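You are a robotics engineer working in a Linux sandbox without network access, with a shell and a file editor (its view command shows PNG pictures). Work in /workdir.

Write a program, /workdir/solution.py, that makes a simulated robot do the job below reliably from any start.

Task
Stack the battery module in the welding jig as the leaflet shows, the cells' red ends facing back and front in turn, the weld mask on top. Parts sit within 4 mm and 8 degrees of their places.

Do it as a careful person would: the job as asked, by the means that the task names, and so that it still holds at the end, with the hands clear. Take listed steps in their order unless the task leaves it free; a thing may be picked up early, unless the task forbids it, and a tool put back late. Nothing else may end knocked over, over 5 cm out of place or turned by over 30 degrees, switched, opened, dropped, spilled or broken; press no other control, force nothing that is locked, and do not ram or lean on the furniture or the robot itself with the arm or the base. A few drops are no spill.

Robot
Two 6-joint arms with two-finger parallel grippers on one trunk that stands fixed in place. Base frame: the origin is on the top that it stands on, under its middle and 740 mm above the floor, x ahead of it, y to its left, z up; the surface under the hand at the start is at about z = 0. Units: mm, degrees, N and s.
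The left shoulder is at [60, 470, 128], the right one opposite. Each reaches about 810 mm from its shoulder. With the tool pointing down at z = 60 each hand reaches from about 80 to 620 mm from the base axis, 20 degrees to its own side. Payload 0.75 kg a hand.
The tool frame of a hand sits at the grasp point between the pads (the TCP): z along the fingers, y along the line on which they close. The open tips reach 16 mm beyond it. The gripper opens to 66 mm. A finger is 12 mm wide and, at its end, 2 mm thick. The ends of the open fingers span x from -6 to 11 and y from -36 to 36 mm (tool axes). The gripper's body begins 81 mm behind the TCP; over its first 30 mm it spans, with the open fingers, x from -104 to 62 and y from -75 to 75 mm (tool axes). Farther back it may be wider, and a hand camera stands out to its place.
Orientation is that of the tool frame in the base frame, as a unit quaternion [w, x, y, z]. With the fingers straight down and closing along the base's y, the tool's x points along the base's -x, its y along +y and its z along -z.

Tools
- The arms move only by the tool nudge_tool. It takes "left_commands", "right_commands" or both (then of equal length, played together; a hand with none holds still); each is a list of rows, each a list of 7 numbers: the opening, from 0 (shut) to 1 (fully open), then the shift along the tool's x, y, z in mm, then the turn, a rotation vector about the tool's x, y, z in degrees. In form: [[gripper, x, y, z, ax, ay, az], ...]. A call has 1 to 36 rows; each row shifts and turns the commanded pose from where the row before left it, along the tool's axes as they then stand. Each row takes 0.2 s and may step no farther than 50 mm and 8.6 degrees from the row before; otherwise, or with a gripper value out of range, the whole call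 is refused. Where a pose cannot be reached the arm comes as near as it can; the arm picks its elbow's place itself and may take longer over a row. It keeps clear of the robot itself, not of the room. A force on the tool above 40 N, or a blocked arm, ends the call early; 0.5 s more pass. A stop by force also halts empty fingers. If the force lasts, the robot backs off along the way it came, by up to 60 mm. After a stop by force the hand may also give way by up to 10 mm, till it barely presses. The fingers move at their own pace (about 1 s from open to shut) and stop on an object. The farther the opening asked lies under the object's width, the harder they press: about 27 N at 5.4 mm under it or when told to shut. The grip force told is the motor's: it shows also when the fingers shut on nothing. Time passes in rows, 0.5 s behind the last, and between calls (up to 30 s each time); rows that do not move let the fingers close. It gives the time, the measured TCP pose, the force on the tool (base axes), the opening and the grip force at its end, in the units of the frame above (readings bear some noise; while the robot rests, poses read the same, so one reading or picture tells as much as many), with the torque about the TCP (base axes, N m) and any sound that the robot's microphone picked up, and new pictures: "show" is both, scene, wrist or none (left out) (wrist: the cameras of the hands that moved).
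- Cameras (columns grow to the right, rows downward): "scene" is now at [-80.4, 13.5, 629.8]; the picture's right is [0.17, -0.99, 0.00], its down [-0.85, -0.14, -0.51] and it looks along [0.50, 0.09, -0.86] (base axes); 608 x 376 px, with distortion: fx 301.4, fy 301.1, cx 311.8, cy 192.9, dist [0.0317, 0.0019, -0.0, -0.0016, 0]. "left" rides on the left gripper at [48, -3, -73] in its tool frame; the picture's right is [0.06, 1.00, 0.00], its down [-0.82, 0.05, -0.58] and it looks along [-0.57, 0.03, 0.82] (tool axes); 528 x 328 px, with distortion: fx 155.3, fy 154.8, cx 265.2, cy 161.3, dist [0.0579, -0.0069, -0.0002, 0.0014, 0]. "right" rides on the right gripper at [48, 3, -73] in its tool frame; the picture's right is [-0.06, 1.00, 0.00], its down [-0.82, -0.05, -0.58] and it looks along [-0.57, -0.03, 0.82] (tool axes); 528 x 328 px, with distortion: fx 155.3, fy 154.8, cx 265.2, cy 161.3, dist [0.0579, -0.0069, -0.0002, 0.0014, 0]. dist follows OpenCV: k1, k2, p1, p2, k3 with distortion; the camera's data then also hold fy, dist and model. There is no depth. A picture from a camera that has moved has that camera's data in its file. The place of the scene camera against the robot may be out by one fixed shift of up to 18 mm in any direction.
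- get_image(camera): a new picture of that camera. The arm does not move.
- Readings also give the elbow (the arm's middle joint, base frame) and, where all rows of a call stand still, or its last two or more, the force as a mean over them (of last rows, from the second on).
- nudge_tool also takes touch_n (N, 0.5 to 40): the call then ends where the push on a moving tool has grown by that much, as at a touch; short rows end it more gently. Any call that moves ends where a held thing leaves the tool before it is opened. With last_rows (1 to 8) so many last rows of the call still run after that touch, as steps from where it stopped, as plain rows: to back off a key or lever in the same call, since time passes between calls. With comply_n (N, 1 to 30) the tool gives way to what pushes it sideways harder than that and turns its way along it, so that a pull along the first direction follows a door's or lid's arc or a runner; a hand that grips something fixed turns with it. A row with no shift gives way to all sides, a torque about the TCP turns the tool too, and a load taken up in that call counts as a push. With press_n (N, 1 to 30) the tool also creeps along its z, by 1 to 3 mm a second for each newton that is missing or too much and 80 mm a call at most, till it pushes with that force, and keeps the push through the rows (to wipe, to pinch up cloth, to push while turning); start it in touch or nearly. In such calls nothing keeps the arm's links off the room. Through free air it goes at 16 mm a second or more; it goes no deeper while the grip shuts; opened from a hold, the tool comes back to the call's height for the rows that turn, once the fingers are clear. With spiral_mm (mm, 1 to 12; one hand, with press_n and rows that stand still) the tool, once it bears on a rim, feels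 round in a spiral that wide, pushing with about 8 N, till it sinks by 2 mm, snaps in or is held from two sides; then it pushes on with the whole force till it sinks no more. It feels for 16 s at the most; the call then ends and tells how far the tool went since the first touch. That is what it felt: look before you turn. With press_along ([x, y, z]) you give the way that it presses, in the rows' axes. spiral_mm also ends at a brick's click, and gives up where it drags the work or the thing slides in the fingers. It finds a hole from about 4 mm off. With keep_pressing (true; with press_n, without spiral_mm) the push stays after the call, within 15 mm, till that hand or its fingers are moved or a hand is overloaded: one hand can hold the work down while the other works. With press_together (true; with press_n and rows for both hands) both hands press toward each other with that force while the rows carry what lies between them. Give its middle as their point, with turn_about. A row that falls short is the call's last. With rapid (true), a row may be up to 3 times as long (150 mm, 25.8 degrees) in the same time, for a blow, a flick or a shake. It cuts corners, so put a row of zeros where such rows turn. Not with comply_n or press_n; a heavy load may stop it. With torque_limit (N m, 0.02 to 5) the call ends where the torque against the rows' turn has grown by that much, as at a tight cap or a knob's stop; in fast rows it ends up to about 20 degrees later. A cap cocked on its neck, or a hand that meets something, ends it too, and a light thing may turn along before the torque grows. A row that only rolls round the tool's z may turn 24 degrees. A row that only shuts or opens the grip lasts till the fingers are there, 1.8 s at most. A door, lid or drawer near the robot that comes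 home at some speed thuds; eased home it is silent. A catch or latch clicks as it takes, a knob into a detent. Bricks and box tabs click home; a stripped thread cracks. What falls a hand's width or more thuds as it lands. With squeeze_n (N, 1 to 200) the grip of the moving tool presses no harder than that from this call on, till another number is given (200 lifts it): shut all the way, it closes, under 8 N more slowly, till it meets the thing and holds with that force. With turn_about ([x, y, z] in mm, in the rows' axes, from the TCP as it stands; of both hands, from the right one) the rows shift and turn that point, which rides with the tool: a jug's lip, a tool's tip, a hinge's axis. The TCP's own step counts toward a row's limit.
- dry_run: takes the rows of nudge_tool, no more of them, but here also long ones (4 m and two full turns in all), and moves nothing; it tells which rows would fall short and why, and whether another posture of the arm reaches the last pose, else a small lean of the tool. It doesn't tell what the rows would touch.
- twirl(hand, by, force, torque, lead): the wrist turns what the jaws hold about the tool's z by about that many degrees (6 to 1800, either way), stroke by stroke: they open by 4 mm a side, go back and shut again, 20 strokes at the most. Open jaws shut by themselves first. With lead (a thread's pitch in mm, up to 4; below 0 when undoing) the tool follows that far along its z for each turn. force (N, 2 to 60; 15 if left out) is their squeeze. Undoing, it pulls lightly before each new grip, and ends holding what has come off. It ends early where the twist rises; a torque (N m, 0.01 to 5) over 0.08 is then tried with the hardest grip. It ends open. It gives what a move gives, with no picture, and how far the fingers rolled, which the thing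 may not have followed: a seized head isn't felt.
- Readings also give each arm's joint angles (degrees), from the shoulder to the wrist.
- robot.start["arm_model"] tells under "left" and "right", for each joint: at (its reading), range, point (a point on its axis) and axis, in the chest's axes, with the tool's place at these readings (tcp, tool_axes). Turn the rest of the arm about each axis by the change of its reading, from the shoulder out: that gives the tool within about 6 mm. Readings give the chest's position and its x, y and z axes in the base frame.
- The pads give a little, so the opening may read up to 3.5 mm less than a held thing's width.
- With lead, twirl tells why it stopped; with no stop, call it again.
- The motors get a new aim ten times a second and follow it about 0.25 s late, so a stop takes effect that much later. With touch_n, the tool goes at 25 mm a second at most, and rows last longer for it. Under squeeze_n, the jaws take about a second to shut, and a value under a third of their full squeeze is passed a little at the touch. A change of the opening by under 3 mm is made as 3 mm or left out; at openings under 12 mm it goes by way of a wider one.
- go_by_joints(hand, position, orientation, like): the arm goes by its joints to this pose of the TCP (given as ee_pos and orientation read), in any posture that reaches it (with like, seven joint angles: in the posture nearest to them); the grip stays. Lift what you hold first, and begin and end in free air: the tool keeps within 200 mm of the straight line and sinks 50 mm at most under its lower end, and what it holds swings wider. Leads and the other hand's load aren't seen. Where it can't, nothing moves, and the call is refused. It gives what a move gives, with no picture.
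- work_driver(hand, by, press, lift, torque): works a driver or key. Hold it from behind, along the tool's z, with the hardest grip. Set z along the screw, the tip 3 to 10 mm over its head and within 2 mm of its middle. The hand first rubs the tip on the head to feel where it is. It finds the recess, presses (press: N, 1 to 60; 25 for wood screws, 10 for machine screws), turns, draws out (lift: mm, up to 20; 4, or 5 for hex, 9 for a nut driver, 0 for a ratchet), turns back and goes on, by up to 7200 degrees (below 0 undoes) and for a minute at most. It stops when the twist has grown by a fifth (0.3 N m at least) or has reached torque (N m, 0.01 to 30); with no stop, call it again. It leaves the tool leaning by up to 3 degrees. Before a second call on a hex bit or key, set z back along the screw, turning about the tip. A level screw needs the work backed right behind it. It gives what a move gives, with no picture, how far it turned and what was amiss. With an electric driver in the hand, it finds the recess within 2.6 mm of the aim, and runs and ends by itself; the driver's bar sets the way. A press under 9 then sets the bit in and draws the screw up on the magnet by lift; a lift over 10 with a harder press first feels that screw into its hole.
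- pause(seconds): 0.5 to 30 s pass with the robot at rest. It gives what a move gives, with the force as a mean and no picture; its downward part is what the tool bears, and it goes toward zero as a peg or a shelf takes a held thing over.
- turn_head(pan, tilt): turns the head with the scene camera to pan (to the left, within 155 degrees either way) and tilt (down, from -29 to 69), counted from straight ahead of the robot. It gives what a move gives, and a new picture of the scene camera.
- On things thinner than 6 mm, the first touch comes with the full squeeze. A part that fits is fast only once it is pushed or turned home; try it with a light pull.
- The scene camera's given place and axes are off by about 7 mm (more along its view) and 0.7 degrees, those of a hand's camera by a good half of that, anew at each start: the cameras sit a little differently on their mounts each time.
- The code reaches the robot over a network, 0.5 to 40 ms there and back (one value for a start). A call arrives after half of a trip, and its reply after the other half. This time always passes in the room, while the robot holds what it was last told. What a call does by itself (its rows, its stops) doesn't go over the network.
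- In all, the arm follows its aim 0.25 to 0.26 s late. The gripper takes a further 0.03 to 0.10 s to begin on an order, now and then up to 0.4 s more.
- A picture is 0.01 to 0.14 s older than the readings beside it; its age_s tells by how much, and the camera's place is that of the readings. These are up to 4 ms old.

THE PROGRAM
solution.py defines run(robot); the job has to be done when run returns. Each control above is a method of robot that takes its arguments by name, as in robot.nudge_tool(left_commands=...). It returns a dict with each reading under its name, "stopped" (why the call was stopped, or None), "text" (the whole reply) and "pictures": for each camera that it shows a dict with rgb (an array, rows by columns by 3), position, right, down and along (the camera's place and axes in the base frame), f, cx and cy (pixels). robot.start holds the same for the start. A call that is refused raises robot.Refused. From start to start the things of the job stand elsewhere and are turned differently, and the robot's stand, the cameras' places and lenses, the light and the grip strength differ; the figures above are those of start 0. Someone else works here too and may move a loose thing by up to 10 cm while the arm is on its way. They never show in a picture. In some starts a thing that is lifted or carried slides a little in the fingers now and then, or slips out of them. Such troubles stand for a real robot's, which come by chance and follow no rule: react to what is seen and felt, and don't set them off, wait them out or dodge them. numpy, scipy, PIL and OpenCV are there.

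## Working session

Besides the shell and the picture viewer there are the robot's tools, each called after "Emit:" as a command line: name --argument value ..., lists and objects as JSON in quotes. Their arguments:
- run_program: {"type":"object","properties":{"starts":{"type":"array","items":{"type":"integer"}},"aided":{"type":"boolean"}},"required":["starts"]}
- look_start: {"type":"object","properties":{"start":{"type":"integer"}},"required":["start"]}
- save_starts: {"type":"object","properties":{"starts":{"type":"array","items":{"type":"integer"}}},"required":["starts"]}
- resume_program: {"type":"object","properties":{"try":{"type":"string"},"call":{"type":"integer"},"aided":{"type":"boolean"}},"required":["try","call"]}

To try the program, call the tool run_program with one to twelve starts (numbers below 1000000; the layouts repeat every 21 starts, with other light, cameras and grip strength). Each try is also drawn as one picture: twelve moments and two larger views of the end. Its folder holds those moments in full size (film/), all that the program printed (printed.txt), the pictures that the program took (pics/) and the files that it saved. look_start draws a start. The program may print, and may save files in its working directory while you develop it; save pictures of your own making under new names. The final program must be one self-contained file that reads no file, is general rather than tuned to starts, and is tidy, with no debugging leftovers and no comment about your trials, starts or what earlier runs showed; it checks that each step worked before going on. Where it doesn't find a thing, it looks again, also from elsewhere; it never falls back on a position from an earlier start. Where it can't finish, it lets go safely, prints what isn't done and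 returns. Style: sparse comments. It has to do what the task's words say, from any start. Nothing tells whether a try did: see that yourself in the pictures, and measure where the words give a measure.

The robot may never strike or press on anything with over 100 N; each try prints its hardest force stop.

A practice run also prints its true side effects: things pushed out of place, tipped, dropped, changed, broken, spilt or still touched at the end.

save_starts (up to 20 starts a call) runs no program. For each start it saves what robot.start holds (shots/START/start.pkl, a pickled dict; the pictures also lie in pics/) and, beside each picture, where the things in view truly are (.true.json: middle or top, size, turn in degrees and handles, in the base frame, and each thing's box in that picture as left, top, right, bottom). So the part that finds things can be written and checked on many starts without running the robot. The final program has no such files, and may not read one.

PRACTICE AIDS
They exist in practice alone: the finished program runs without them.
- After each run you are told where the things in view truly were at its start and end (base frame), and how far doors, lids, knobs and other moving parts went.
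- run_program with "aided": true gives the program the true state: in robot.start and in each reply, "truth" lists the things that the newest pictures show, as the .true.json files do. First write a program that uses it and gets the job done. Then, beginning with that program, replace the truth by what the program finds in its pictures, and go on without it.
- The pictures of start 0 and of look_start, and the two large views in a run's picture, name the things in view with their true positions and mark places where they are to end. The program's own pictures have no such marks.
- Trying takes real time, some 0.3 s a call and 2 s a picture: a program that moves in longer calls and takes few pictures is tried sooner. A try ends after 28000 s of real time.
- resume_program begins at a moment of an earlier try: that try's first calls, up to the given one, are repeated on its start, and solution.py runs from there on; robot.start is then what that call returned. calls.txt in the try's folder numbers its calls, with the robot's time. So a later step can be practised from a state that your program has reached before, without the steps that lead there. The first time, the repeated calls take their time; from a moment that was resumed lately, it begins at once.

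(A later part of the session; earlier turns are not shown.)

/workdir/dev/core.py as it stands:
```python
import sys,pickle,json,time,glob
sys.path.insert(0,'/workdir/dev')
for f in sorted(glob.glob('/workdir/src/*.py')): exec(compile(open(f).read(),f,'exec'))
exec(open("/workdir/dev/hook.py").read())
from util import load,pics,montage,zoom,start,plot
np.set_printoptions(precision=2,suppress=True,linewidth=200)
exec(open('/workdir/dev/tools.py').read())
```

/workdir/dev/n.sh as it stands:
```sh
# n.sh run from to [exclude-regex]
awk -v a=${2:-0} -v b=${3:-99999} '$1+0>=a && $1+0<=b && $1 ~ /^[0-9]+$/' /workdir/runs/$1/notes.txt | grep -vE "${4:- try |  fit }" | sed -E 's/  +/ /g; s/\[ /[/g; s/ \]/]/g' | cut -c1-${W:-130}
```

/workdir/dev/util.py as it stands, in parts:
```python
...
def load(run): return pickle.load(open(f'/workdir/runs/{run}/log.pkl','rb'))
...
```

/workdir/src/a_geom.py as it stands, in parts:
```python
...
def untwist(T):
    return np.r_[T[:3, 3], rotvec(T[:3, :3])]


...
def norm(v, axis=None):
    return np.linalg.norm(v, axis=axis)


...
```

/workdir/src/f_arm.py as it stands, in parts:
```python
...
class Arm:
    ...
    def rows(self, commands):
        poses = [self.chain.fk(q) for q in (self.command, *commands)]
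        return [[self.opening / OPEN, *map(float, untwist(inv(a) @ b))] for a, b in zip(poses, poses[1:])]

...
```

```bash
cd /workdir; W=130 bash dev/n.sh 023_start31 470 553 ' try | jig ' | tail -16; cd dev; python - <<'E'
from core import *
for run,c in(('023_start31',554),('023_start33',1432),('017_start26',584)):
    L=load(run);print(run)
    for a in [a for a in L['arms'] if a['call']<=c][-5:]:
        n,k,d=L['calls'][a['call']-1];rows=np.array(k[a['hand']+'_commands'])
        print(a['call'],d['time'],len(rows),untwist(a['tool'])[:3].round(),d[a['hand']+'_gripper_width'],d[a['hand']+'_grasp_force'],d[a['hand']+'_contact_force'],{k:v for k,v in d.items() if 'sound' in k or 'hear' in k})
    print(norm(rows[:9,1:4],1).round(),norm(rows[:9,4:],1).round(1))
E
```

```text
483 width 55.60
485 fit 207 cell held 0.63 177 [0.4 0.2 -0.2 0.1 -0.3 -0.1] chi 0.62
485 depth 43.00 43.30
500 fit 208 cell held 0.62 177 [0.2 -0.2 -0.1 -0.1 -0.1 -0.1] chi 0.69
501 sink 4 [-1.8 -0.2 -1.1 -0.2 0.4 0.]
503 fit 209 cell held 0.61 177 [0.1 0.1 0. 0.1 -0. -0.] chi 0.40
503 seat -0.27 -0.08 [-1.5 0.5 0.3 0.1 0.3 -0.]
507 fit 210 cell 0.66 156 [0.8 0.4 -0.5 0.1 -0.1 -0.] chi 0.87
507 placed cell True [0.5 0.3 -0.2 0. -0.1 -0.]
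511 carry cell right 8.81 [0. -80.8 12. 0. 0. 180.] lean 0.00 56 0.00
514 fit 211 cell 0.65 158 [0.1 -3.2 -0.9 -0.3 -0.1 0.3] chi 2.07
516 fit 212 cell 0.66 161 [-0.1 -0.4 -0.2 -0.1 -0.1 -0.] chi 0.99
519 grip miss [-0.2 0.4 0.1 -0. -0.1 0.1]
520 width 55.60
522 fit 213 cell held 0.59 175 [0.2 0.1 0.3 -0. -0.2 0.2] chi 0.56
522 depth 37.00 37.84
023_start31
519 821.5 4 [121.   1.  98.] 65.7 0.1 [-0.6, 0.8, 1.9] {}
520 823.1 2 [121.   0.  98.] 55.6 33.7 [-0.7, -1.0, 5.3] {}
521 825.2 8 [121.  -2. 124.] 55.6 32.6 [0.1, 1.0, -6.7] {}
522 826.0 1 [121.  -2. 124.] 55.6 32.9 [0.3, -0.5, -7.1] {}
554 830.5 36 [147. -30. 185.] 0.0 25.6 [0.0, 1.2, -1.7] {}
[ 3.  7. 10. 10. 10. 10. 10. 10. 10.] [2.  3.8 5.9 5.9 5.9 5.9 5.9 5.9 5.9]
023_start33
1395 1276.1 4 [202. 481.  24.] 23.7 0.1 [2.1, 0.2, 1.9] {}
1396 1277.3 2 [202. 482.  24.] 11.9 32.4 [1.4, 0.0, 5.4] {}
1397 1278.8 5 [201. 481.  44.] 9.9 33.1 [-1.5, 0.1, -4.2] {}
1398 1279.5 1 [201. 481.  44.] 9.9 33.5 [-0.3, -1.1, -3.1] {}
1432 1282.3 23 [220. 452.  85.] 0.0 26.0 [0.8, -0.1, -0.4] {}
[ 9. 19. 20. 24. 26. 27. 29. 29. 29.] [0.2 0.4 3.5 5.7 5.9 5.9 5.8 5.7 5.4]
017_start26
580 994.8 4 [ 106. -250.   20.] 24.1 0.0 [-0.6, -3.4, 1.7] {}
581 996.1 4 [ 106. -246.   22.] 24.1 0.1 [0.4, -0.8, 1.9] {}
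582 997.5 4 [ 105. -248.   21.] 24.1 0.0 [-0.1, -1.1, 0.3] {}
583 998.8 2 [ 105. -248.   21.] 10.1 27.3 [1.0, -2.3, 0.8] {}
584 1000.4 8 [ 105. -250.   51.] 0.0 20.6 [0.0, 0.3, -2.9] {}
[8. 4. 7. 7. 7. 5. 3. 1.] [1.5 0.  0.3 0.  0.2 0.  0.  0. ]
```

```bash
cd /workdir; W=120 bash dev/n.sh 023_start33 1085 1440 ' try | jig |leads|confirm' | cut -c1-125 | tail -48
```

```text
1126 fit 320 black link held 0.67 77 [-0. -0.2 -0.4 -1.2 0. -0.1] chi 1.76
1126 TROUBLE a pose is out of reach
1143 fit 321 black link held 0.74 76 [-0. -0.1 -0.2 -0.7 0. -0.1] chi 1.10
1144 sink 4 [0. 1.3 -0.2 0.1 -0. -0.3]
1146 fit 322 black link held 0.54 76 [-0. 0. 0.2 -0.3 0. -0.1] chi 0.68
1146 seat -0.10 0.05 [-0. 1. 0.1 0.2 0.2 -0.1]
1150 fit 323 black link 0.58 93 [-0.9 -0.7 0.3 -0.1 0. -0.] chi 0.70
1150 placed black link True [-0.8 -0.5 0.1 -0. 0. -0.]
1160 carry black link left 16.63 [100. 0. 0. 0. 0. 0.] lean 30.00 14.80 0.00
1163 fit 324 black link 0.58 87 [0.2 -0.2 0.3 -0.1 0. -0.1] chi 0.42
1165 fit 325 black link 0.59 105 [-0.3 0.1 0. -0.1 -0. 0.2] chi 0.95
1168 grip miss [0.5 0.2 -0.4 0.1 0.2 -0.2]
1169 width 13.90
1171 fit 326 black link held 0.69 77 [-0.1 -0.6 -1. -3.3 0.1 -0.1] chi 2.38
1171 depth 5.50 4.22
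1171 TROUBLE a pose is out of reach
1179 fit 327 black link held 0.76 75 [-0. -0. -0.4 -0.8 0. -0.] chi 1.19
1180 sink 4 [0. 2. -0.2 0. -0. -0.1]
1182 fit 328 black link held 0.63 75 [-0. 0.1 0.1 -0. 0. -0.1] chi 0.49
1182 seat -0.51 -0.30 [-2.6 0.9 0.5 0.2 0.5 -0.]
1186 fit 329 black link 0.58 93 [0.2 -2.6 0.2 -0.1 0. -0.2] chi 1.23
1186 placed black link True [0.1 -2.1 0.1 -0. 0. -0.2]
1200 carry black link left 13.39 [120. 0. 0. 0. 0. 0.] lean 20.00 14.80 0.00
1203 fit 330 black link 0.63 89 [0.4 -0.7 0. 0. -0. 0.] chi 0.52
1205 fit 331 black link 0.60 104 [-0.1 0.3 -0.4 0. -0. -0.1] chi 0.90
1209 grip miss [0.9 0.4 -0.6 -0.2 -0. 0.4]
1210 width 13.90
1212 fit 332 black link held 0.65 77 [0. -0.2 -0.7 -0. -0. 0.1] chi 0.82
1212 depth 6.29 5.01
1253 shifted black link 0.23 0.55 [-2.7 -0. 5.2 0. -20.2 -0.1]
1253 fit 333 black link held 0.56 71 [-0. 0.1 -0.1 -0.6 -0. 0.1] chi 0.58
1253 TROUBLE a pose is out of reach
1272 fit 334 black link held 0.57 71 [0.1 0.2 0.3 -0.2 -0. -0.] chi 0.85
1273 sink 4 [-0.9 0.7 -1.1 0.3 0.1 -0.1]
1275 fit 335 black link held 0.41 70 [0. 0.3 0.4 -0.2 -0. -0.1] chi 1.18
1275 seat -1.70 -1.54 [0.7 1. 1.7 -0.3 -0.2 0.1]
1279 fit 336 black link 0.57 88 [-1.8 0.9 0.5 -0. 0. -0.8] chi 1.18
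1279 placed black link True [-1.6 0.7 0.2 -0. 0. -0.8]
1371 carry black link left 15.35 [100. 0. 0. 0. 0. 0.] lean 0.00 10 21.00
1391 fit 337 black link 0.52 94 [-0.5 -0.4 -0.8 0. -0. 0.] chi 1.06
1393 fit 338 black link 0.48 88 [-0.1 -0. -0. 0. 0. -0.3] chi 0.55
1395 grip miss [-0.5 -0.2 -0.3 0. 0.4 0.]
1396 width 11.90
1398 fit 339 black link held 0.61 67 [-0.7 -0.8 -0.8 -3.3 0.3 -0.8] chi 1.28
1398 depth 6.50 5.41
1432 STOPPED stopped in row 4 (left hand): the held thing left the tool; the commanded pose is now the measured one
1432 TROUBLE the left arm stopped: stopped in row 4 (left hand): the held thing left the tool; the commanded pose is now
```

```bash
cd /workdir; W=120 bash dev/n.sh 023_start43 640 800 ' try | jig |leads|confirm' | cut -c1-105 | head -50; cd dev; python - <<'E'
from core import *
L=load('023_start43');print([(i,f['call']) for i,f in enumerate(L['fits']) if f['kind']=='carrier' and 600<f['call']<800])
E
```

```text
640 fit 248 cell 0.61 124 [0. 0.1 0.1 0. 0. 0.] chi 0.18
640 placed cell True [0. 0.1 0.1 0. 0. 0.]
640 checkpoint 9
655 carry carrier right 6.72 [0. 0. 120.6 0. 0. 0.] lean 10.00 10.20 0.00
663 fit 249 carrier 0.73 243 [0.8 -0.3 -0. -0.1 0. -0.2] chi 0.60
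665 fit 250 carrier 0.73 189 [0.1 -0.1 0.1 -0.1 -0.1 0.1] chi 0.51
669 grip miss [-0.3 0.8 0.8 0.1 0. 0.3]
670 STOPPED stopped in row 2 (right hand): the force on the tool passed its limit at 40 N (the readings a
670 TROUBLE the right arm stopped: stopped in row 2 (right hand): the force on the tool passed its limit 
683 carry carrier right 5.94 [0. 0. 120.6 0. 0. 0.] lean 0.00 10.20 0.00
686 fit 251 carrier 0.73 250 [-0.2 0.2 -0.1 0. -0. 0.1] chi 0.35
688 fit 252 carrier 0.74 191 [0.4 -0. 0. -0.1 -0. 0.1] chi 0.89
693 grip miss [-0.4 0.1 -0.6 -0.3 -0.1 -0.2]
694 width 9.90
696 fit 253 carrier held 0.64 144 [0.1 0.8 -1.3 5.7 -0.6 0.2] chi 3.87
696 depth 7.30 6.79
703 STOPPED stopped in row 19 (right hand): the force on the tool passed its limit at 40 N (the readings 
703 TROUBLE the right arm stopped: stopped in row 19 (right hand): the force on the tool passed its limit
717 shifted carrier 0.37 0.68 [1.5 0. 1.5 0.2 -5.4 -0.2]
717 fit 254 carrier held 0.69 153 [-0. -0. -0. 0. -0.1 0.] chi 0.26
718 sink 4 [4.1 2.2 0. 0.1 -0.6 0.2]
720 fit 255 carrier held 0.67 156 [-0.1 -0.1 -0. -0.1 -0.1 -0.2] chi 0.99
720 seat -0.16 0.28 [1. -0.3 0.2 0.1 0.3 0.2]
724 fit 256 carrier 0.75 191 [-0.5 0.4 0.3 -0.2 -0.1 -0.3] chi 0.90
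724 placed carrier True [-0.5 0.4 0.1 -0.1 -0. -0.3]
724 carry carrier right 9.12 [0. 0. 120.6 0. 0. 0.] lean 10.00 10.20 0.00
774 fit 257 carrier 0.62 237 [0.2 1.6 -0.1 0.1 0. -0.] chi 0.92
776 fit 258 carrier 0.61 203 [-0. -0.1 -0.1 0.1 0. 0.1] chi 0.81
778 grip miss [-0.1 -0.8 0.6 -0. -0.1 -0.1]
779 width 9.90
781 fit 259 carrier held 0.53 140 [0.2 0.9 -1.5 5.6 -0.5 0.] chi 3.74
781 depth 6.43 7.27
788 STOPPED stopped in row 19 (right hand): the force on the tool passed its limit at 40 N (the readings 
788 TROUBLE the right arm stopped: stopped in row 19 (right hand): the force on the tool passed its limit
800 shifted carrier 0.25 0.53 [-1.7 -0. 2.9 0.1 4.9 -0.2]
800 fit 260 carrier held 0.53 153 [0. -0. -0. -0. 0.1 0.] chi 0.12
[(249, 663), (250, 665), (251, 686), (252, 688), (253, 696), (254, 717), (255, 720), (256, 724), (257, 774), (258, 776), (259, 781)]
```

```bash
cd /workdir; wc -l src/*.py; ls dev runs | head -120
```

```text
   93 src/a_geom.py
   82 src/b_shape.py
  243 src/c_view.py
  225 src/d_models.py
  116 src/e_kin.py
  272 src/f_arm.py
  259 src/g_world.py
  190 src/h_rig.py
  430 src/i_job.py
 1910 total
dev:
an7.pkl
an7.py
an7b.py
an7c.py
an7d.py
ba0.py
ba1.py
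core.py
d.py
ed.py
ex_lib.py
ex_lib2.py
fake.py
g_cell.py
g_fing.py
g_jig.py
g_leaf.py
g_parts.py
g_plate.py
hook.py
jig.pkl
kin.py
mkviews.py
n.sh
off.py
pall.sh
sf.py
sum.sh
t_dbg.py
t_dry.py
t_dry2.py
t_dry3.py
t_dry4.py
t_held.py
t_held2.py
t_held3.py
t_leaf.py
t_links.py
t_oor.py
t_plan.py
t_sweep.py
t_table.py
t_why.py
tools.py
util.py
views.pkl
x_dry.py
x_fric.py
x_hard.py
x_set.py
x_spiral.py
x_sq.py
x_sq2.py

runs:
002_start8
003_start0
004_start18
005_start0
006_start10
007_start10
007_start17
008_start2
008_start3
009_start2
009_start9
010_start9
011_start9
012_start9
013_start2
013_start9
014_start2
014_start3
015_start21
015_start23
015_start24
016_start2
016_start3
016_start9
017_start22
017_start25
017_start26
017_start27
017_start28
017_start29
017_start42
017_start44
018_start42
019_start42
020_start22
020_start42
020_start44
021_start22
021_start42
021_start44
022_start44
023_start30
023_start31
023_start32
023_start33
023_start34
023_start35
023_start36
023_start37
023_start38
023_start39
023_start40
023_start43
```

```bash
cd /workdir; cat src/i_job.py
```

```text
# ---------------------------------------------------------------- the job

class Place:
    """Where a part is to be put: its pose in the base, and the rims it passes on the way down.

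    A rim is its height over the seat and the edges of the part's underside that may be tipped in first."""

    def __init__(self, base, T, rims=()):
        self.base, self.T, self.rims = base, T, rims
        self.height = rims[0][0] if rims else 0


class Setting:
    """Putting down the part that an arm holds."""

    def __init__(self, job, arm, place, turn):
        self.job, self.world, self.arm, self.thing, self.place = job, job.world, arm, arm.held, place
        self.turn = pose(R=place.T[:3, :3]) @ pose(yaw=turn)

    def seat(self):
        return self.job.seat(self.place) @ pose(R=self.place.T[:3, :3].T)

    def tool(self, height=0, motion=np.eye(4)):
        return self.seat() @ raised(motion, height) @ self.turn @ inv(self.world.belief[self.thing])

    def point(self, edge=(0, 0, 0)):
        return apply(self.world.belief[self.thing] @ inv(self.turn), edge)

    def height(self):
        return (inv(self.seat()) @ self.world.where(self.thing))[2, 3]

    def highest(self):
        """The height of the highest corner of the underside."""
        return apply(inv(self.seat()) @ self.world.where(self.thing), self.thing.shape.foot)[:, 2].max()

    def look(self):
        view = self.arm.look()
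        self.job.check_held(self.arm, view, exact=bool(self.place.base))
        if self.place.base:
            self.world.see(view, self.place.base, .35)

    def hover(self, height):
        self.arm.move(self.tool(height), 8)
        self.arm.touching = False
        self.look()

    def peck(self, rim, shift):
        """Hovers just over the rim and dips."""
        for _ in range(2):
            ready = self.arm.settle(self.tool(rim + 2.5, pose(shift)), self.point(), across=.55, turn=.7, tries=6)
            if ready:
                break
        note('  peck', ready, self.arm.miss(self.tool(rim + 2.5), self.point()))  #dev
        self.arm.plunge(self.height() - rim + 6, self.point())

    def tip_in(self, rim, edge):
        """Dips one edge in, slides it against its wall, and rights the part on the way down."""
        edge = np.array(edge, float)
        way = edge / norm(edge)

        def tool(tilt, offset, depth):
            R = rot(np.cross([0, 0, 1], way) * tilt * np.degrees(2 / norm(edge)))
            return self.tool(rim - depth, pose(edge + offset * way, R) @ pose(-edge))

        path = [tool(*step) for step in ((1, -3, -3), (1, -3, 2), (1, 2.5, 2.2), (.6, 2.5, 5), (0, 2, 10), (0, 0, 14))]
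        if any(self.arm.joints_for(T, self.arm.q) is None for T in path):
            return self.peck(rim, (0, 0, 0))
        self.arm.move(path[0], 6)
        self.arm.settle(path[0], self.point(edge), across=1.5, height=2, turn=1.5, tries=3)
        self.arm.settle(path[1], self.point(edge), across=1.5, height=.8, turn=1.5, tries=3)
        note('  tipped', self.arm.miss(path[1], self.point(edge)))  #dev
        self.arm.travel(self.arm.line(path[1], path[2]), 3)
        self.arm.touching = True
        note('  slid', self.arm.miss(path[1], self.point(edge)))  #dev
        self.arm.travel([q for a, b in zip(path[2:], path[3:]) for q in self.arm.line(a, b)], 4)

    def enter(self, rim, edges):
        shifts = [(0, 0, 0)] * 3 + [(0, .7, 0), (0, -.7, 0), (.7, 0, 0), (-.7, 0, 0), (0, 1.3, 0), (0, -1.3, 0), (0, 0, 0)]
        for attempt, shift in enumerate(shifts):
            self.hover(rim + 6)
            if edges and attempt % 3 < 2:
                self.tip_in(rim, edges[attempt % len(edges)])
            else:
                self.peck(rim, shift)
            if self.height() < rim - 2:
                self.look()
            note('entry', rim, attempt, self.height() - rim, self.highest() - rim, self.arm.miss(self.tool(self.height()), self.point()))  #dev
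            if self.highest() < rim - 1.5:
                return
        raise Trouble(f'the {self.thing.kind} does not go in')

    def sink(self):
        """Goes down to the seat by stages, and gives up where the part catches."""
        for _ in range(6):
            if self.height() > 12:
                goal = max(self.height() - 18, 4)
                self.arm.move(self.tool(goal), 6)
                miss = self.arm.miss(self.tool(goal), self.point())
                note('  sink', goal, miss)  #dev
                if miss[2] < -11 or norm(miss[:2]) > 7:
                    return False
        for attempt, shift in enumerate(((0, 0, 0), (0, 0, 0), (0, 2, 0), (0, -2, 0), (2, 0, 0), (-2, 0, 0))):
            if attempt:
                self.arm.move(self.tool(self.height() + 2), 4)
            self.arm.move(self.tool(-3 - min(attempt, 2), pose(shift)), 4)
            self.arm.touching = True
            self.look()
            note('seat', self.height(), self.highest(), self.arm.miss(self.tool(), self.point()))  #dev
            if self.highest() < (min(2.4 + .4 * attempt, 3.6) if self.place.base else 4.5 + attempt):
                return True
        return False

    def lower(self):
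        for _ in range(3):
            for rim, edges in self.place.rims:
                self.enter(rim, edges)
            if self.sink():
                return self.arm.relax()
        raise Trouble(f'the {self.thing.kind} does not go down')


class Job(Rig):

    # ---- planning

    def seat(self, place):
        return self.belief[place.base] @ place.T if place.base else place.T

    def access(self, arm, tool, rise, width, room):
        """The cost of coming straight down to a pose of the tool."""
        balls, q, cost, cramped = hand_balls(width), None, 0.0, False
        for height in (0, rise / 2, rise):
            q = arm.joints_for(raised(tool, height), q)
            if q is None or q[2] < 20:
                return np.inf
            gap = room.clearance(raised(tool, height), balls, floor=False)
            if gap < 1.5:
                return np.inf
            margin = np.minimum(q - arm.chain.low, arm.chain.high - q).min()
            cost = max(cost, max(0, 42 - q[2]) ** 2 / 60 + max(0, 8 - margin) / 2 + max(0, 5 - gap))
            cramped = cramped or self.cramped(arm, q)
        return cost + (self.squeeze(arm, tool, rise) if cramped else 0)

    @staticmethod
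    def depth(thing, grip):
        """How far the fingertips reach down the thing."""
        return thing.shape.top - apply(grip.T, TIPS)[2]

    def takes(self, thing, start, skew=False):
        """Ways to take a thing at the pose `start`: cost, arm and grip."""
        room, ways = Room(self.world, [thing]), []
        for grip, arm in itertools.product((g for g in thing.shape.grips if bool(g.skew) == skew), self.arms):
            if skew and sum(way[0] < grip.cost + 8 for way in ways) > 4:
                break
            cost = grip.cost + self.access(arm, flat(start) @ grip.approach, self.depth(thing, grip) + grip.rise, grip.gap, room)
            if cost < np.inf:
                ways.append((cost + norm(start[:2, 3] - arm.shoulder[:2]) / 100 + 4 * thing.failed.count((arm, grip)), arm, grip))
        return sorted(ways, key=lambda way: way[0])

    def plan(self, thing, takes, place):
        """The best of these ways to carry a thing to a place: cost, thing, arm, grip, and the turn of one that has no front."""
        room, best = Room(self.world, [thing]), (np.inf,)
        for cost, arm, grip in takes:
            for turn in range(0, 360, thing.shape.period) if cost < best[0] else ():
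                tool = self.seat(place) @ pose(yaw=turn) @ grip.T
                total = cost + self.access(arm, tool, place.height + 18, grip.release, room)
                if total < best[0]:
                    swings = (-6, 6) if thing.kind in ('carrier', 'mask') else (0,)
                    total += 3 * sum(arm.joints_for(raised(tool @ swung(angle), place.height + 22)) is None for angle in swings)
                if total < best[0]:
                    best = total, thing, arm, grip, turn
        return best

    def stops(self, thing, anywhere=False):
        """Places where one hand may leave a thing for the other, the best first."""
        world = self.world
        if thing.kind == 'plate':
            taken = [self.belief[t][1, 3] for t in world.known() if t.base is self.jig and t is not thing]
            free = sorted((y for y in SLOTS if all(abs(y - other) > 10 for other in taken)), key=lambda y: abs(y + self.belief[self.jig][1, 3]))
            yield from (Place(self.jig, pose([0, y, FLOOR]), [(WALL_TOP - FLOOR, ())]) for y in free)
            if not anywhere:
                return
        room, balls = Room(world, [thing]), shape_balls(thing.shape)
        spots = [(x, y) for x in range(60, 441, 20) for y in range(-160, 161, 20)]
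        spots.sort(key=lambda p: np.hypot(p[0] - 60, abs(p[1]) + 470))
        for margin, stride in ((40, 1), (20, 3)):
            poses = (pose([x, y, 0], yaw=yaw) for x, y in spots[::stride] for yaw in range(0, thing.shape.period, 45))
            yield from itertools.islice((Place(None, T) for T in poses if room.clearance(T, balls, floor=False) >= margin), 80)

    # ---- handling

    def sight(self, arm, thing, doubt, wide=None):
        view = arm.look()
        if thing.base and not self.world.see(view, thing.base, .28) and thing.base is not self.jig:
            return False
        if wide:
            return self.world.see_either(view, thing, spread(doubt), spread(wide))
        return self.world.see(view, thing, doubt=spread(doubt))

    def check_held(self, arm, view, exact=True):
        """Makes sure that the fingers still have their thing, and sees how it sits in them."""
        if arm.width < arm.grip.least:
            raise Trouble(f'the {arm.held.kind} slipped out')
        if not self.world.see_held(view, arm.held) and exact and arm.held.kind not in LINKS:
            raise Trouble(f'the {arm.held.kind} sits askew in the fingers')

    def pick(self, arm, thing, grip):
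        world, depth = self.world, self.depth(thing, grip)

        def tool(height=0):
            return raised(flat(world.where(thing)) @ grip.approach, height)

        thing.failed.append((arm, grip))
        arm.opening = grip.gap
        self.go(arm, tool(depth + grip.rise))
        if not self.sight(arm, thing, [1.5, 1.5, .3, .1, .1, 1.5], None if thing.base else [6, 6, .3, .1, .1, 7]):
            raise Missing(thing)
        arm.move(tool(depth + 8))
        if not self.sight(arm, thing, [.3, .3, .1, 0, 0, .3]):
            raise Missing(thing)
        arm.settle(tool(depth + 5), across=1.2, height=2.5, turn=1.2)
        arm.move(tool(1), 8)
        arm.settle(tool(), across=.9, height=.9, turn=.8)
        note('grip miss', arm.miss(tool(), TIPS))  #dev
        arm.set_opening(0)
        note('width', arm.width)  #dev
        if not grip.least < arm.width < grip.thick + 2 + grip.skew / 4:
            raise Trouble(f'the fingers did not get the {thing.kind}')
        rims = [(thing.base.shape.top - thing.base.shape.holds[2], ())] if thing.base and thing.base.shape.holds else ()
        thing.haunts = [thing.place or Place(thing.base, flat(self.belief[thing]), rims)]
        miss = untwist(inv(PADS) @ inv(arm.tool()) @ world.where(thing) @ grip.approach @ PADS) * [1, 0, 1, 0, 1, 0]
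        held = PADS @ twist(miss) @ inv(PADS) @ inv(grip.T)
        self.belief.set(thing, held, spread([1, .2, .8, .5 + grip.skew / 5, 1.5, .6 + grip.skew / 3], inv(held) @ PADS))
        thing.holder, thing.base, arm.held, arm.grip = arm, None, thing, grip
        arm.rise(min(35, depth + grip.rise))
        self.check_held(arm, arm.look())
        left = thing.shape.top - apply(inv(self.belief[thing]), TIPS)[2]
        note('depth', depth, left)  #dev
        if left < .5 * depth:
            raise Trouble(f'the {thing.kind} hangs too low in the fingers')

    def put(self, arm, place, turn=0):
        thing, setting = arm.held, Setting(self, arm, place, turn)
        thing.haunts = [place, *thing.haunts[-1:]]
        self.go(arm, setting.tool(place.height + 18))
        setting.look()
        setting.lower()
        arm.set_opening(arm.grip.release)
        thing.holder, arm.held, thing.place = None, None, place
        sigmas = [.8, .8, 1.2, .7, .7, 1] if place.base else [2, 2, .5, .2, .2, 2 + arm.grip.skew / 3]
        self.world.locate(thing, place.T @ pose(yaw=turn), sigmas, place.base)
        arm.rise(self.depth(thing, arm.grip) + 20)
        seen = self.sight(arm, thing, [0] * 6, [2, 2, 4, 3, 3, 3])
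        note('placed', thing.kind, seen, untwist(inv(place.T @ pose(yaw=turn)) @ self.belief[thing]))  #dev
        if not seen:
            raise Missing(thing)

    def carry(self, plan, place):
        _, thing, arm, grip, turn = plan
        note('carry', thing.kind, arm.hand, plan[0], untwist(place.T), 'lean', tilt_of(grip.T @ pose(R=DOWN)), grip.thick, grip.skew)  #dev
        self.pick(arm, thing, grip)
        self.put(arm, place, turn)
        thing.failed = []

    def sits(self, thing, place):
        miss = untwist(inv(self.seat(place)) @ self.world.where(thing))
        return norm(miss[:3]) < 3 and np.hypot(norm(miss[3:5]), wrap(miss[5], thing.shape.period)) < 5

    def bring(self, things, place):
        """Carries one of the things to the place, or, where no hand can do so well, to a stop on the way."""
        world = self.world
        takes = {t: self.takes(t, world.where(t)) for t in things}
        direct = min((self.plan(t, takes[t], place) for t in things), key=lambda plan: plan[0])
        for thing in sorted(things, key=lambda t: takes[t][0][0] if takes[t] else np.inf) if direct[0] > 14 else ():
            ways = takes[thing]
            if not ways or ways[0][0] > 13:
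                ways = sorted(ways + self.takes(thing, world.where(thing), skew=True), key=lambda way: way[0])
            for stop in self.stops(thing) if ways else ():
                first = self.plan(thing, ways, stop)
                if first[0] < min(direct[0], ways[0][0] + 10) and self.plan(thing, self.takes(thing, self.seat(stop)), place)[0] < 13:
                    return self.carry(first, stop)
        if direct[0] == np.inf:
            raise Trouble(f'no hand can bring the {things[0].kind} to its place')
        self.carry(direct, place)

    def set_down(self, arm, anywhere=False):
        """Puts what an arm holds back where it came from, or on a free spot."""
        thing, room, tries = arm.held, Room(self.world), 0
        places = itertools.chain(thing.haunts[-1:], self.stops(thing, anywhere))
        for place, turn in itertools.product(places, range(0, 360, thing.shape.period)):
            if tries > 2 and place.base:
                continue
            if tries < 6 and self.access(arm, Setting(self, arm, place, turn).tool(), place.height + 18, arm.grip.release, room) < 20:
                try:
                    return self.put(arm, place, turn)
                except Trouble:
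                    tries += 1
                    self.back_off(arm)
                    if not arm.held:
                        raise
        raise Trouble(f'the {thing.kind} cannot be put down')

    def back_off(self, arm):
        """Lifts a hand straight up, till it and its load are clear."""
        arm.relax()
        if arm.held and arm.width < arm.grip.least:
            thing, T = arm.held, self.world.where(arm.held)
            thing.holder = arm.held = thing.place = None
            self.world.locate(thing, T, ROUGH)
            thing.lost = True
        if not arm.held and arm.opening == 0:
            arm.set_opening(min(OPEN, arm.width + 10))
        for _ in range(8):
            if Room(self.world).clearance(arm.tool(), self.balls(arm)) > 12 or arm.rise(20) < 10:
                break

    def recover(self, trouble):
        for arm in self.arms:
            if not arm.parked:
                self.back_off(arm)
            if arm.held:
                self.set_down(arm)
        if isinstance(trouble, Missing):
            thing, base = trouble.thing, trouble.thing.base
            if base and base.shape.holds:
                view = self.close_view(self.world.where(base)[:3, 3], (240, 280, 320))
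                if not (view and self.world.see(view, base, doubt=spread([3, 3, 0, 0, 0, 2]))):
                    thing = base
            if base and thing is not base:
                thing.haunts.insert(0, thing.place or Place(base, self.belief[thing]))
            thing.lost = True

    def refind(self, thing):
        """Looks for a lost thing in the places where it may have settled, then everywhere."""
        world, last = self.world, self.world.where(thing)[:3, 3]
        for place in (p for p in thing.haunts if p.base and norm(self.seat(p)[:2, 3] - last[:2]) < 60):
            view = self.close_view(apply(self.seat(place), [0, 0, thing.shape.top]), (150, 180, 210, 250))
            if view:
                world.see(view, place.base, .35)
                world.locate(thing, place.T, [3, 3, 3, 2, 2, 3], place.base)
                thing.lost, thing.place = not world.see(view, thing), place
                if not thing.lost:
                    return
        thing.haunts, thing.place = [], None
        self.search([thing], last if last.any() else None)

    def fill(self, kind, place):
        world, failures, pending = self.world, 0, None
        for _ in range(16):
            try:
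                if pending:
                    self.recover(pending)
                    pending = None
                wanted = [t for t in world.things if t.kind == kind and not t.done]
                for thing in world.things:
                    if thing.lost and (thing.shape.holds and any(t.base is thing for t in wanted) or thing in wanted and thing.haunts):
                        self.refind(thing)
                if not any(t in world.known() for t in wanted):
                    self.refind(wanted[0])
                things = [t for t in wanted if t in world.known()]
                if not things:
                    raise Trouble(f'no {kind} was found')
                there = [t for t in things if t.place is place]
                if there and self.sits(there[0], place):
                    there[0].done = True
                    return
                self.bring(there or things, place)
            except Trouble as trouble:
                note('TROUBLE', trouble)  #dev
                failures, pending = failures + 1, trouble
                if failures > 6:
                    raise
        raise Trouble(f'the {kind} does not sit right')

    def steps(self):
        def at(x, y, z, rims, yaw=0):
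            return Place(self.jig, pose([x, y, z], yaw=yaw), rims)

        def cell(k):
            top = (108, [(0, np.sign(BAYS[k]) * 14, 0)]) if k in (0, 5) else (102, [(0, 14, 0), (0, -14, 0)])
            return at(0, BAYS[k], FLOOR, [top, (WALL_TOP - FLOOR, [(28, 0, 0), (-28, 0, 0)])], 180 * (k % 2))

        def link(x, y):
            return at(x, y, FLOOR + 113.2, [(6.8, ())])

        side = np.sign(self.belief[next(t for t in self.world.things if t.kind == 'rack')][1, 3])
        return [*(('plate', at(0, y, FLOOR, [(WALL_TOP - FLOOR, ())])) for y in SLOTS * -side),
                *(('cell', cell(k)) for k in (0, 2, 4, 1, 3, 5)),
                ('carrier', at(0, 0, FLOOR + 108.6, [(39.4, ())])),
                *(('link', link(STUD_X, y)) for y in SLOTS[::2]),
                *(('link', link(-STUD_X, y)) for y in SLOTS[1::2]),
                ('black link', link(-STUD_X, 3 * PITCH)), ('red link', link(-STUD_X, -3 * PITCH)),
                ('mask', at(0, 0, FLOOR + 115.2, [(16.4, ())]))]

    def work(self):
        self.survey()
        self.todo = self.steps()
        self.finish()

    def finish(self):
        while self.todo:
            checkpoint(self)  #dev
            self.fill(*self.todo[0])
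            self.todo.pop(0)

    def withdraw(self):
        """Leaves both hands empty and clear."""
        def let_go(arm):
            if arm.held:
                self.set_down(arm, anywhere=True)

        for arm in self.arms:
            for step in (self.back_off, let_go, self.back_off, self.park):
                try:
                    if not arm.parked:
                        step(arm)
                except Trouble as trouble:
                    print(f'While withdrawing, {trouble}.')


def run(robot):
    job = Job(robot)
    try:
        job.work()
    except Trouble as trouble:
        left = ', '.join(kind for kind, _ in job.todo) or 'all parts'
        print(f'Stopped because {trouble}. Not placed: {left}.')
    job.withdraw()
```

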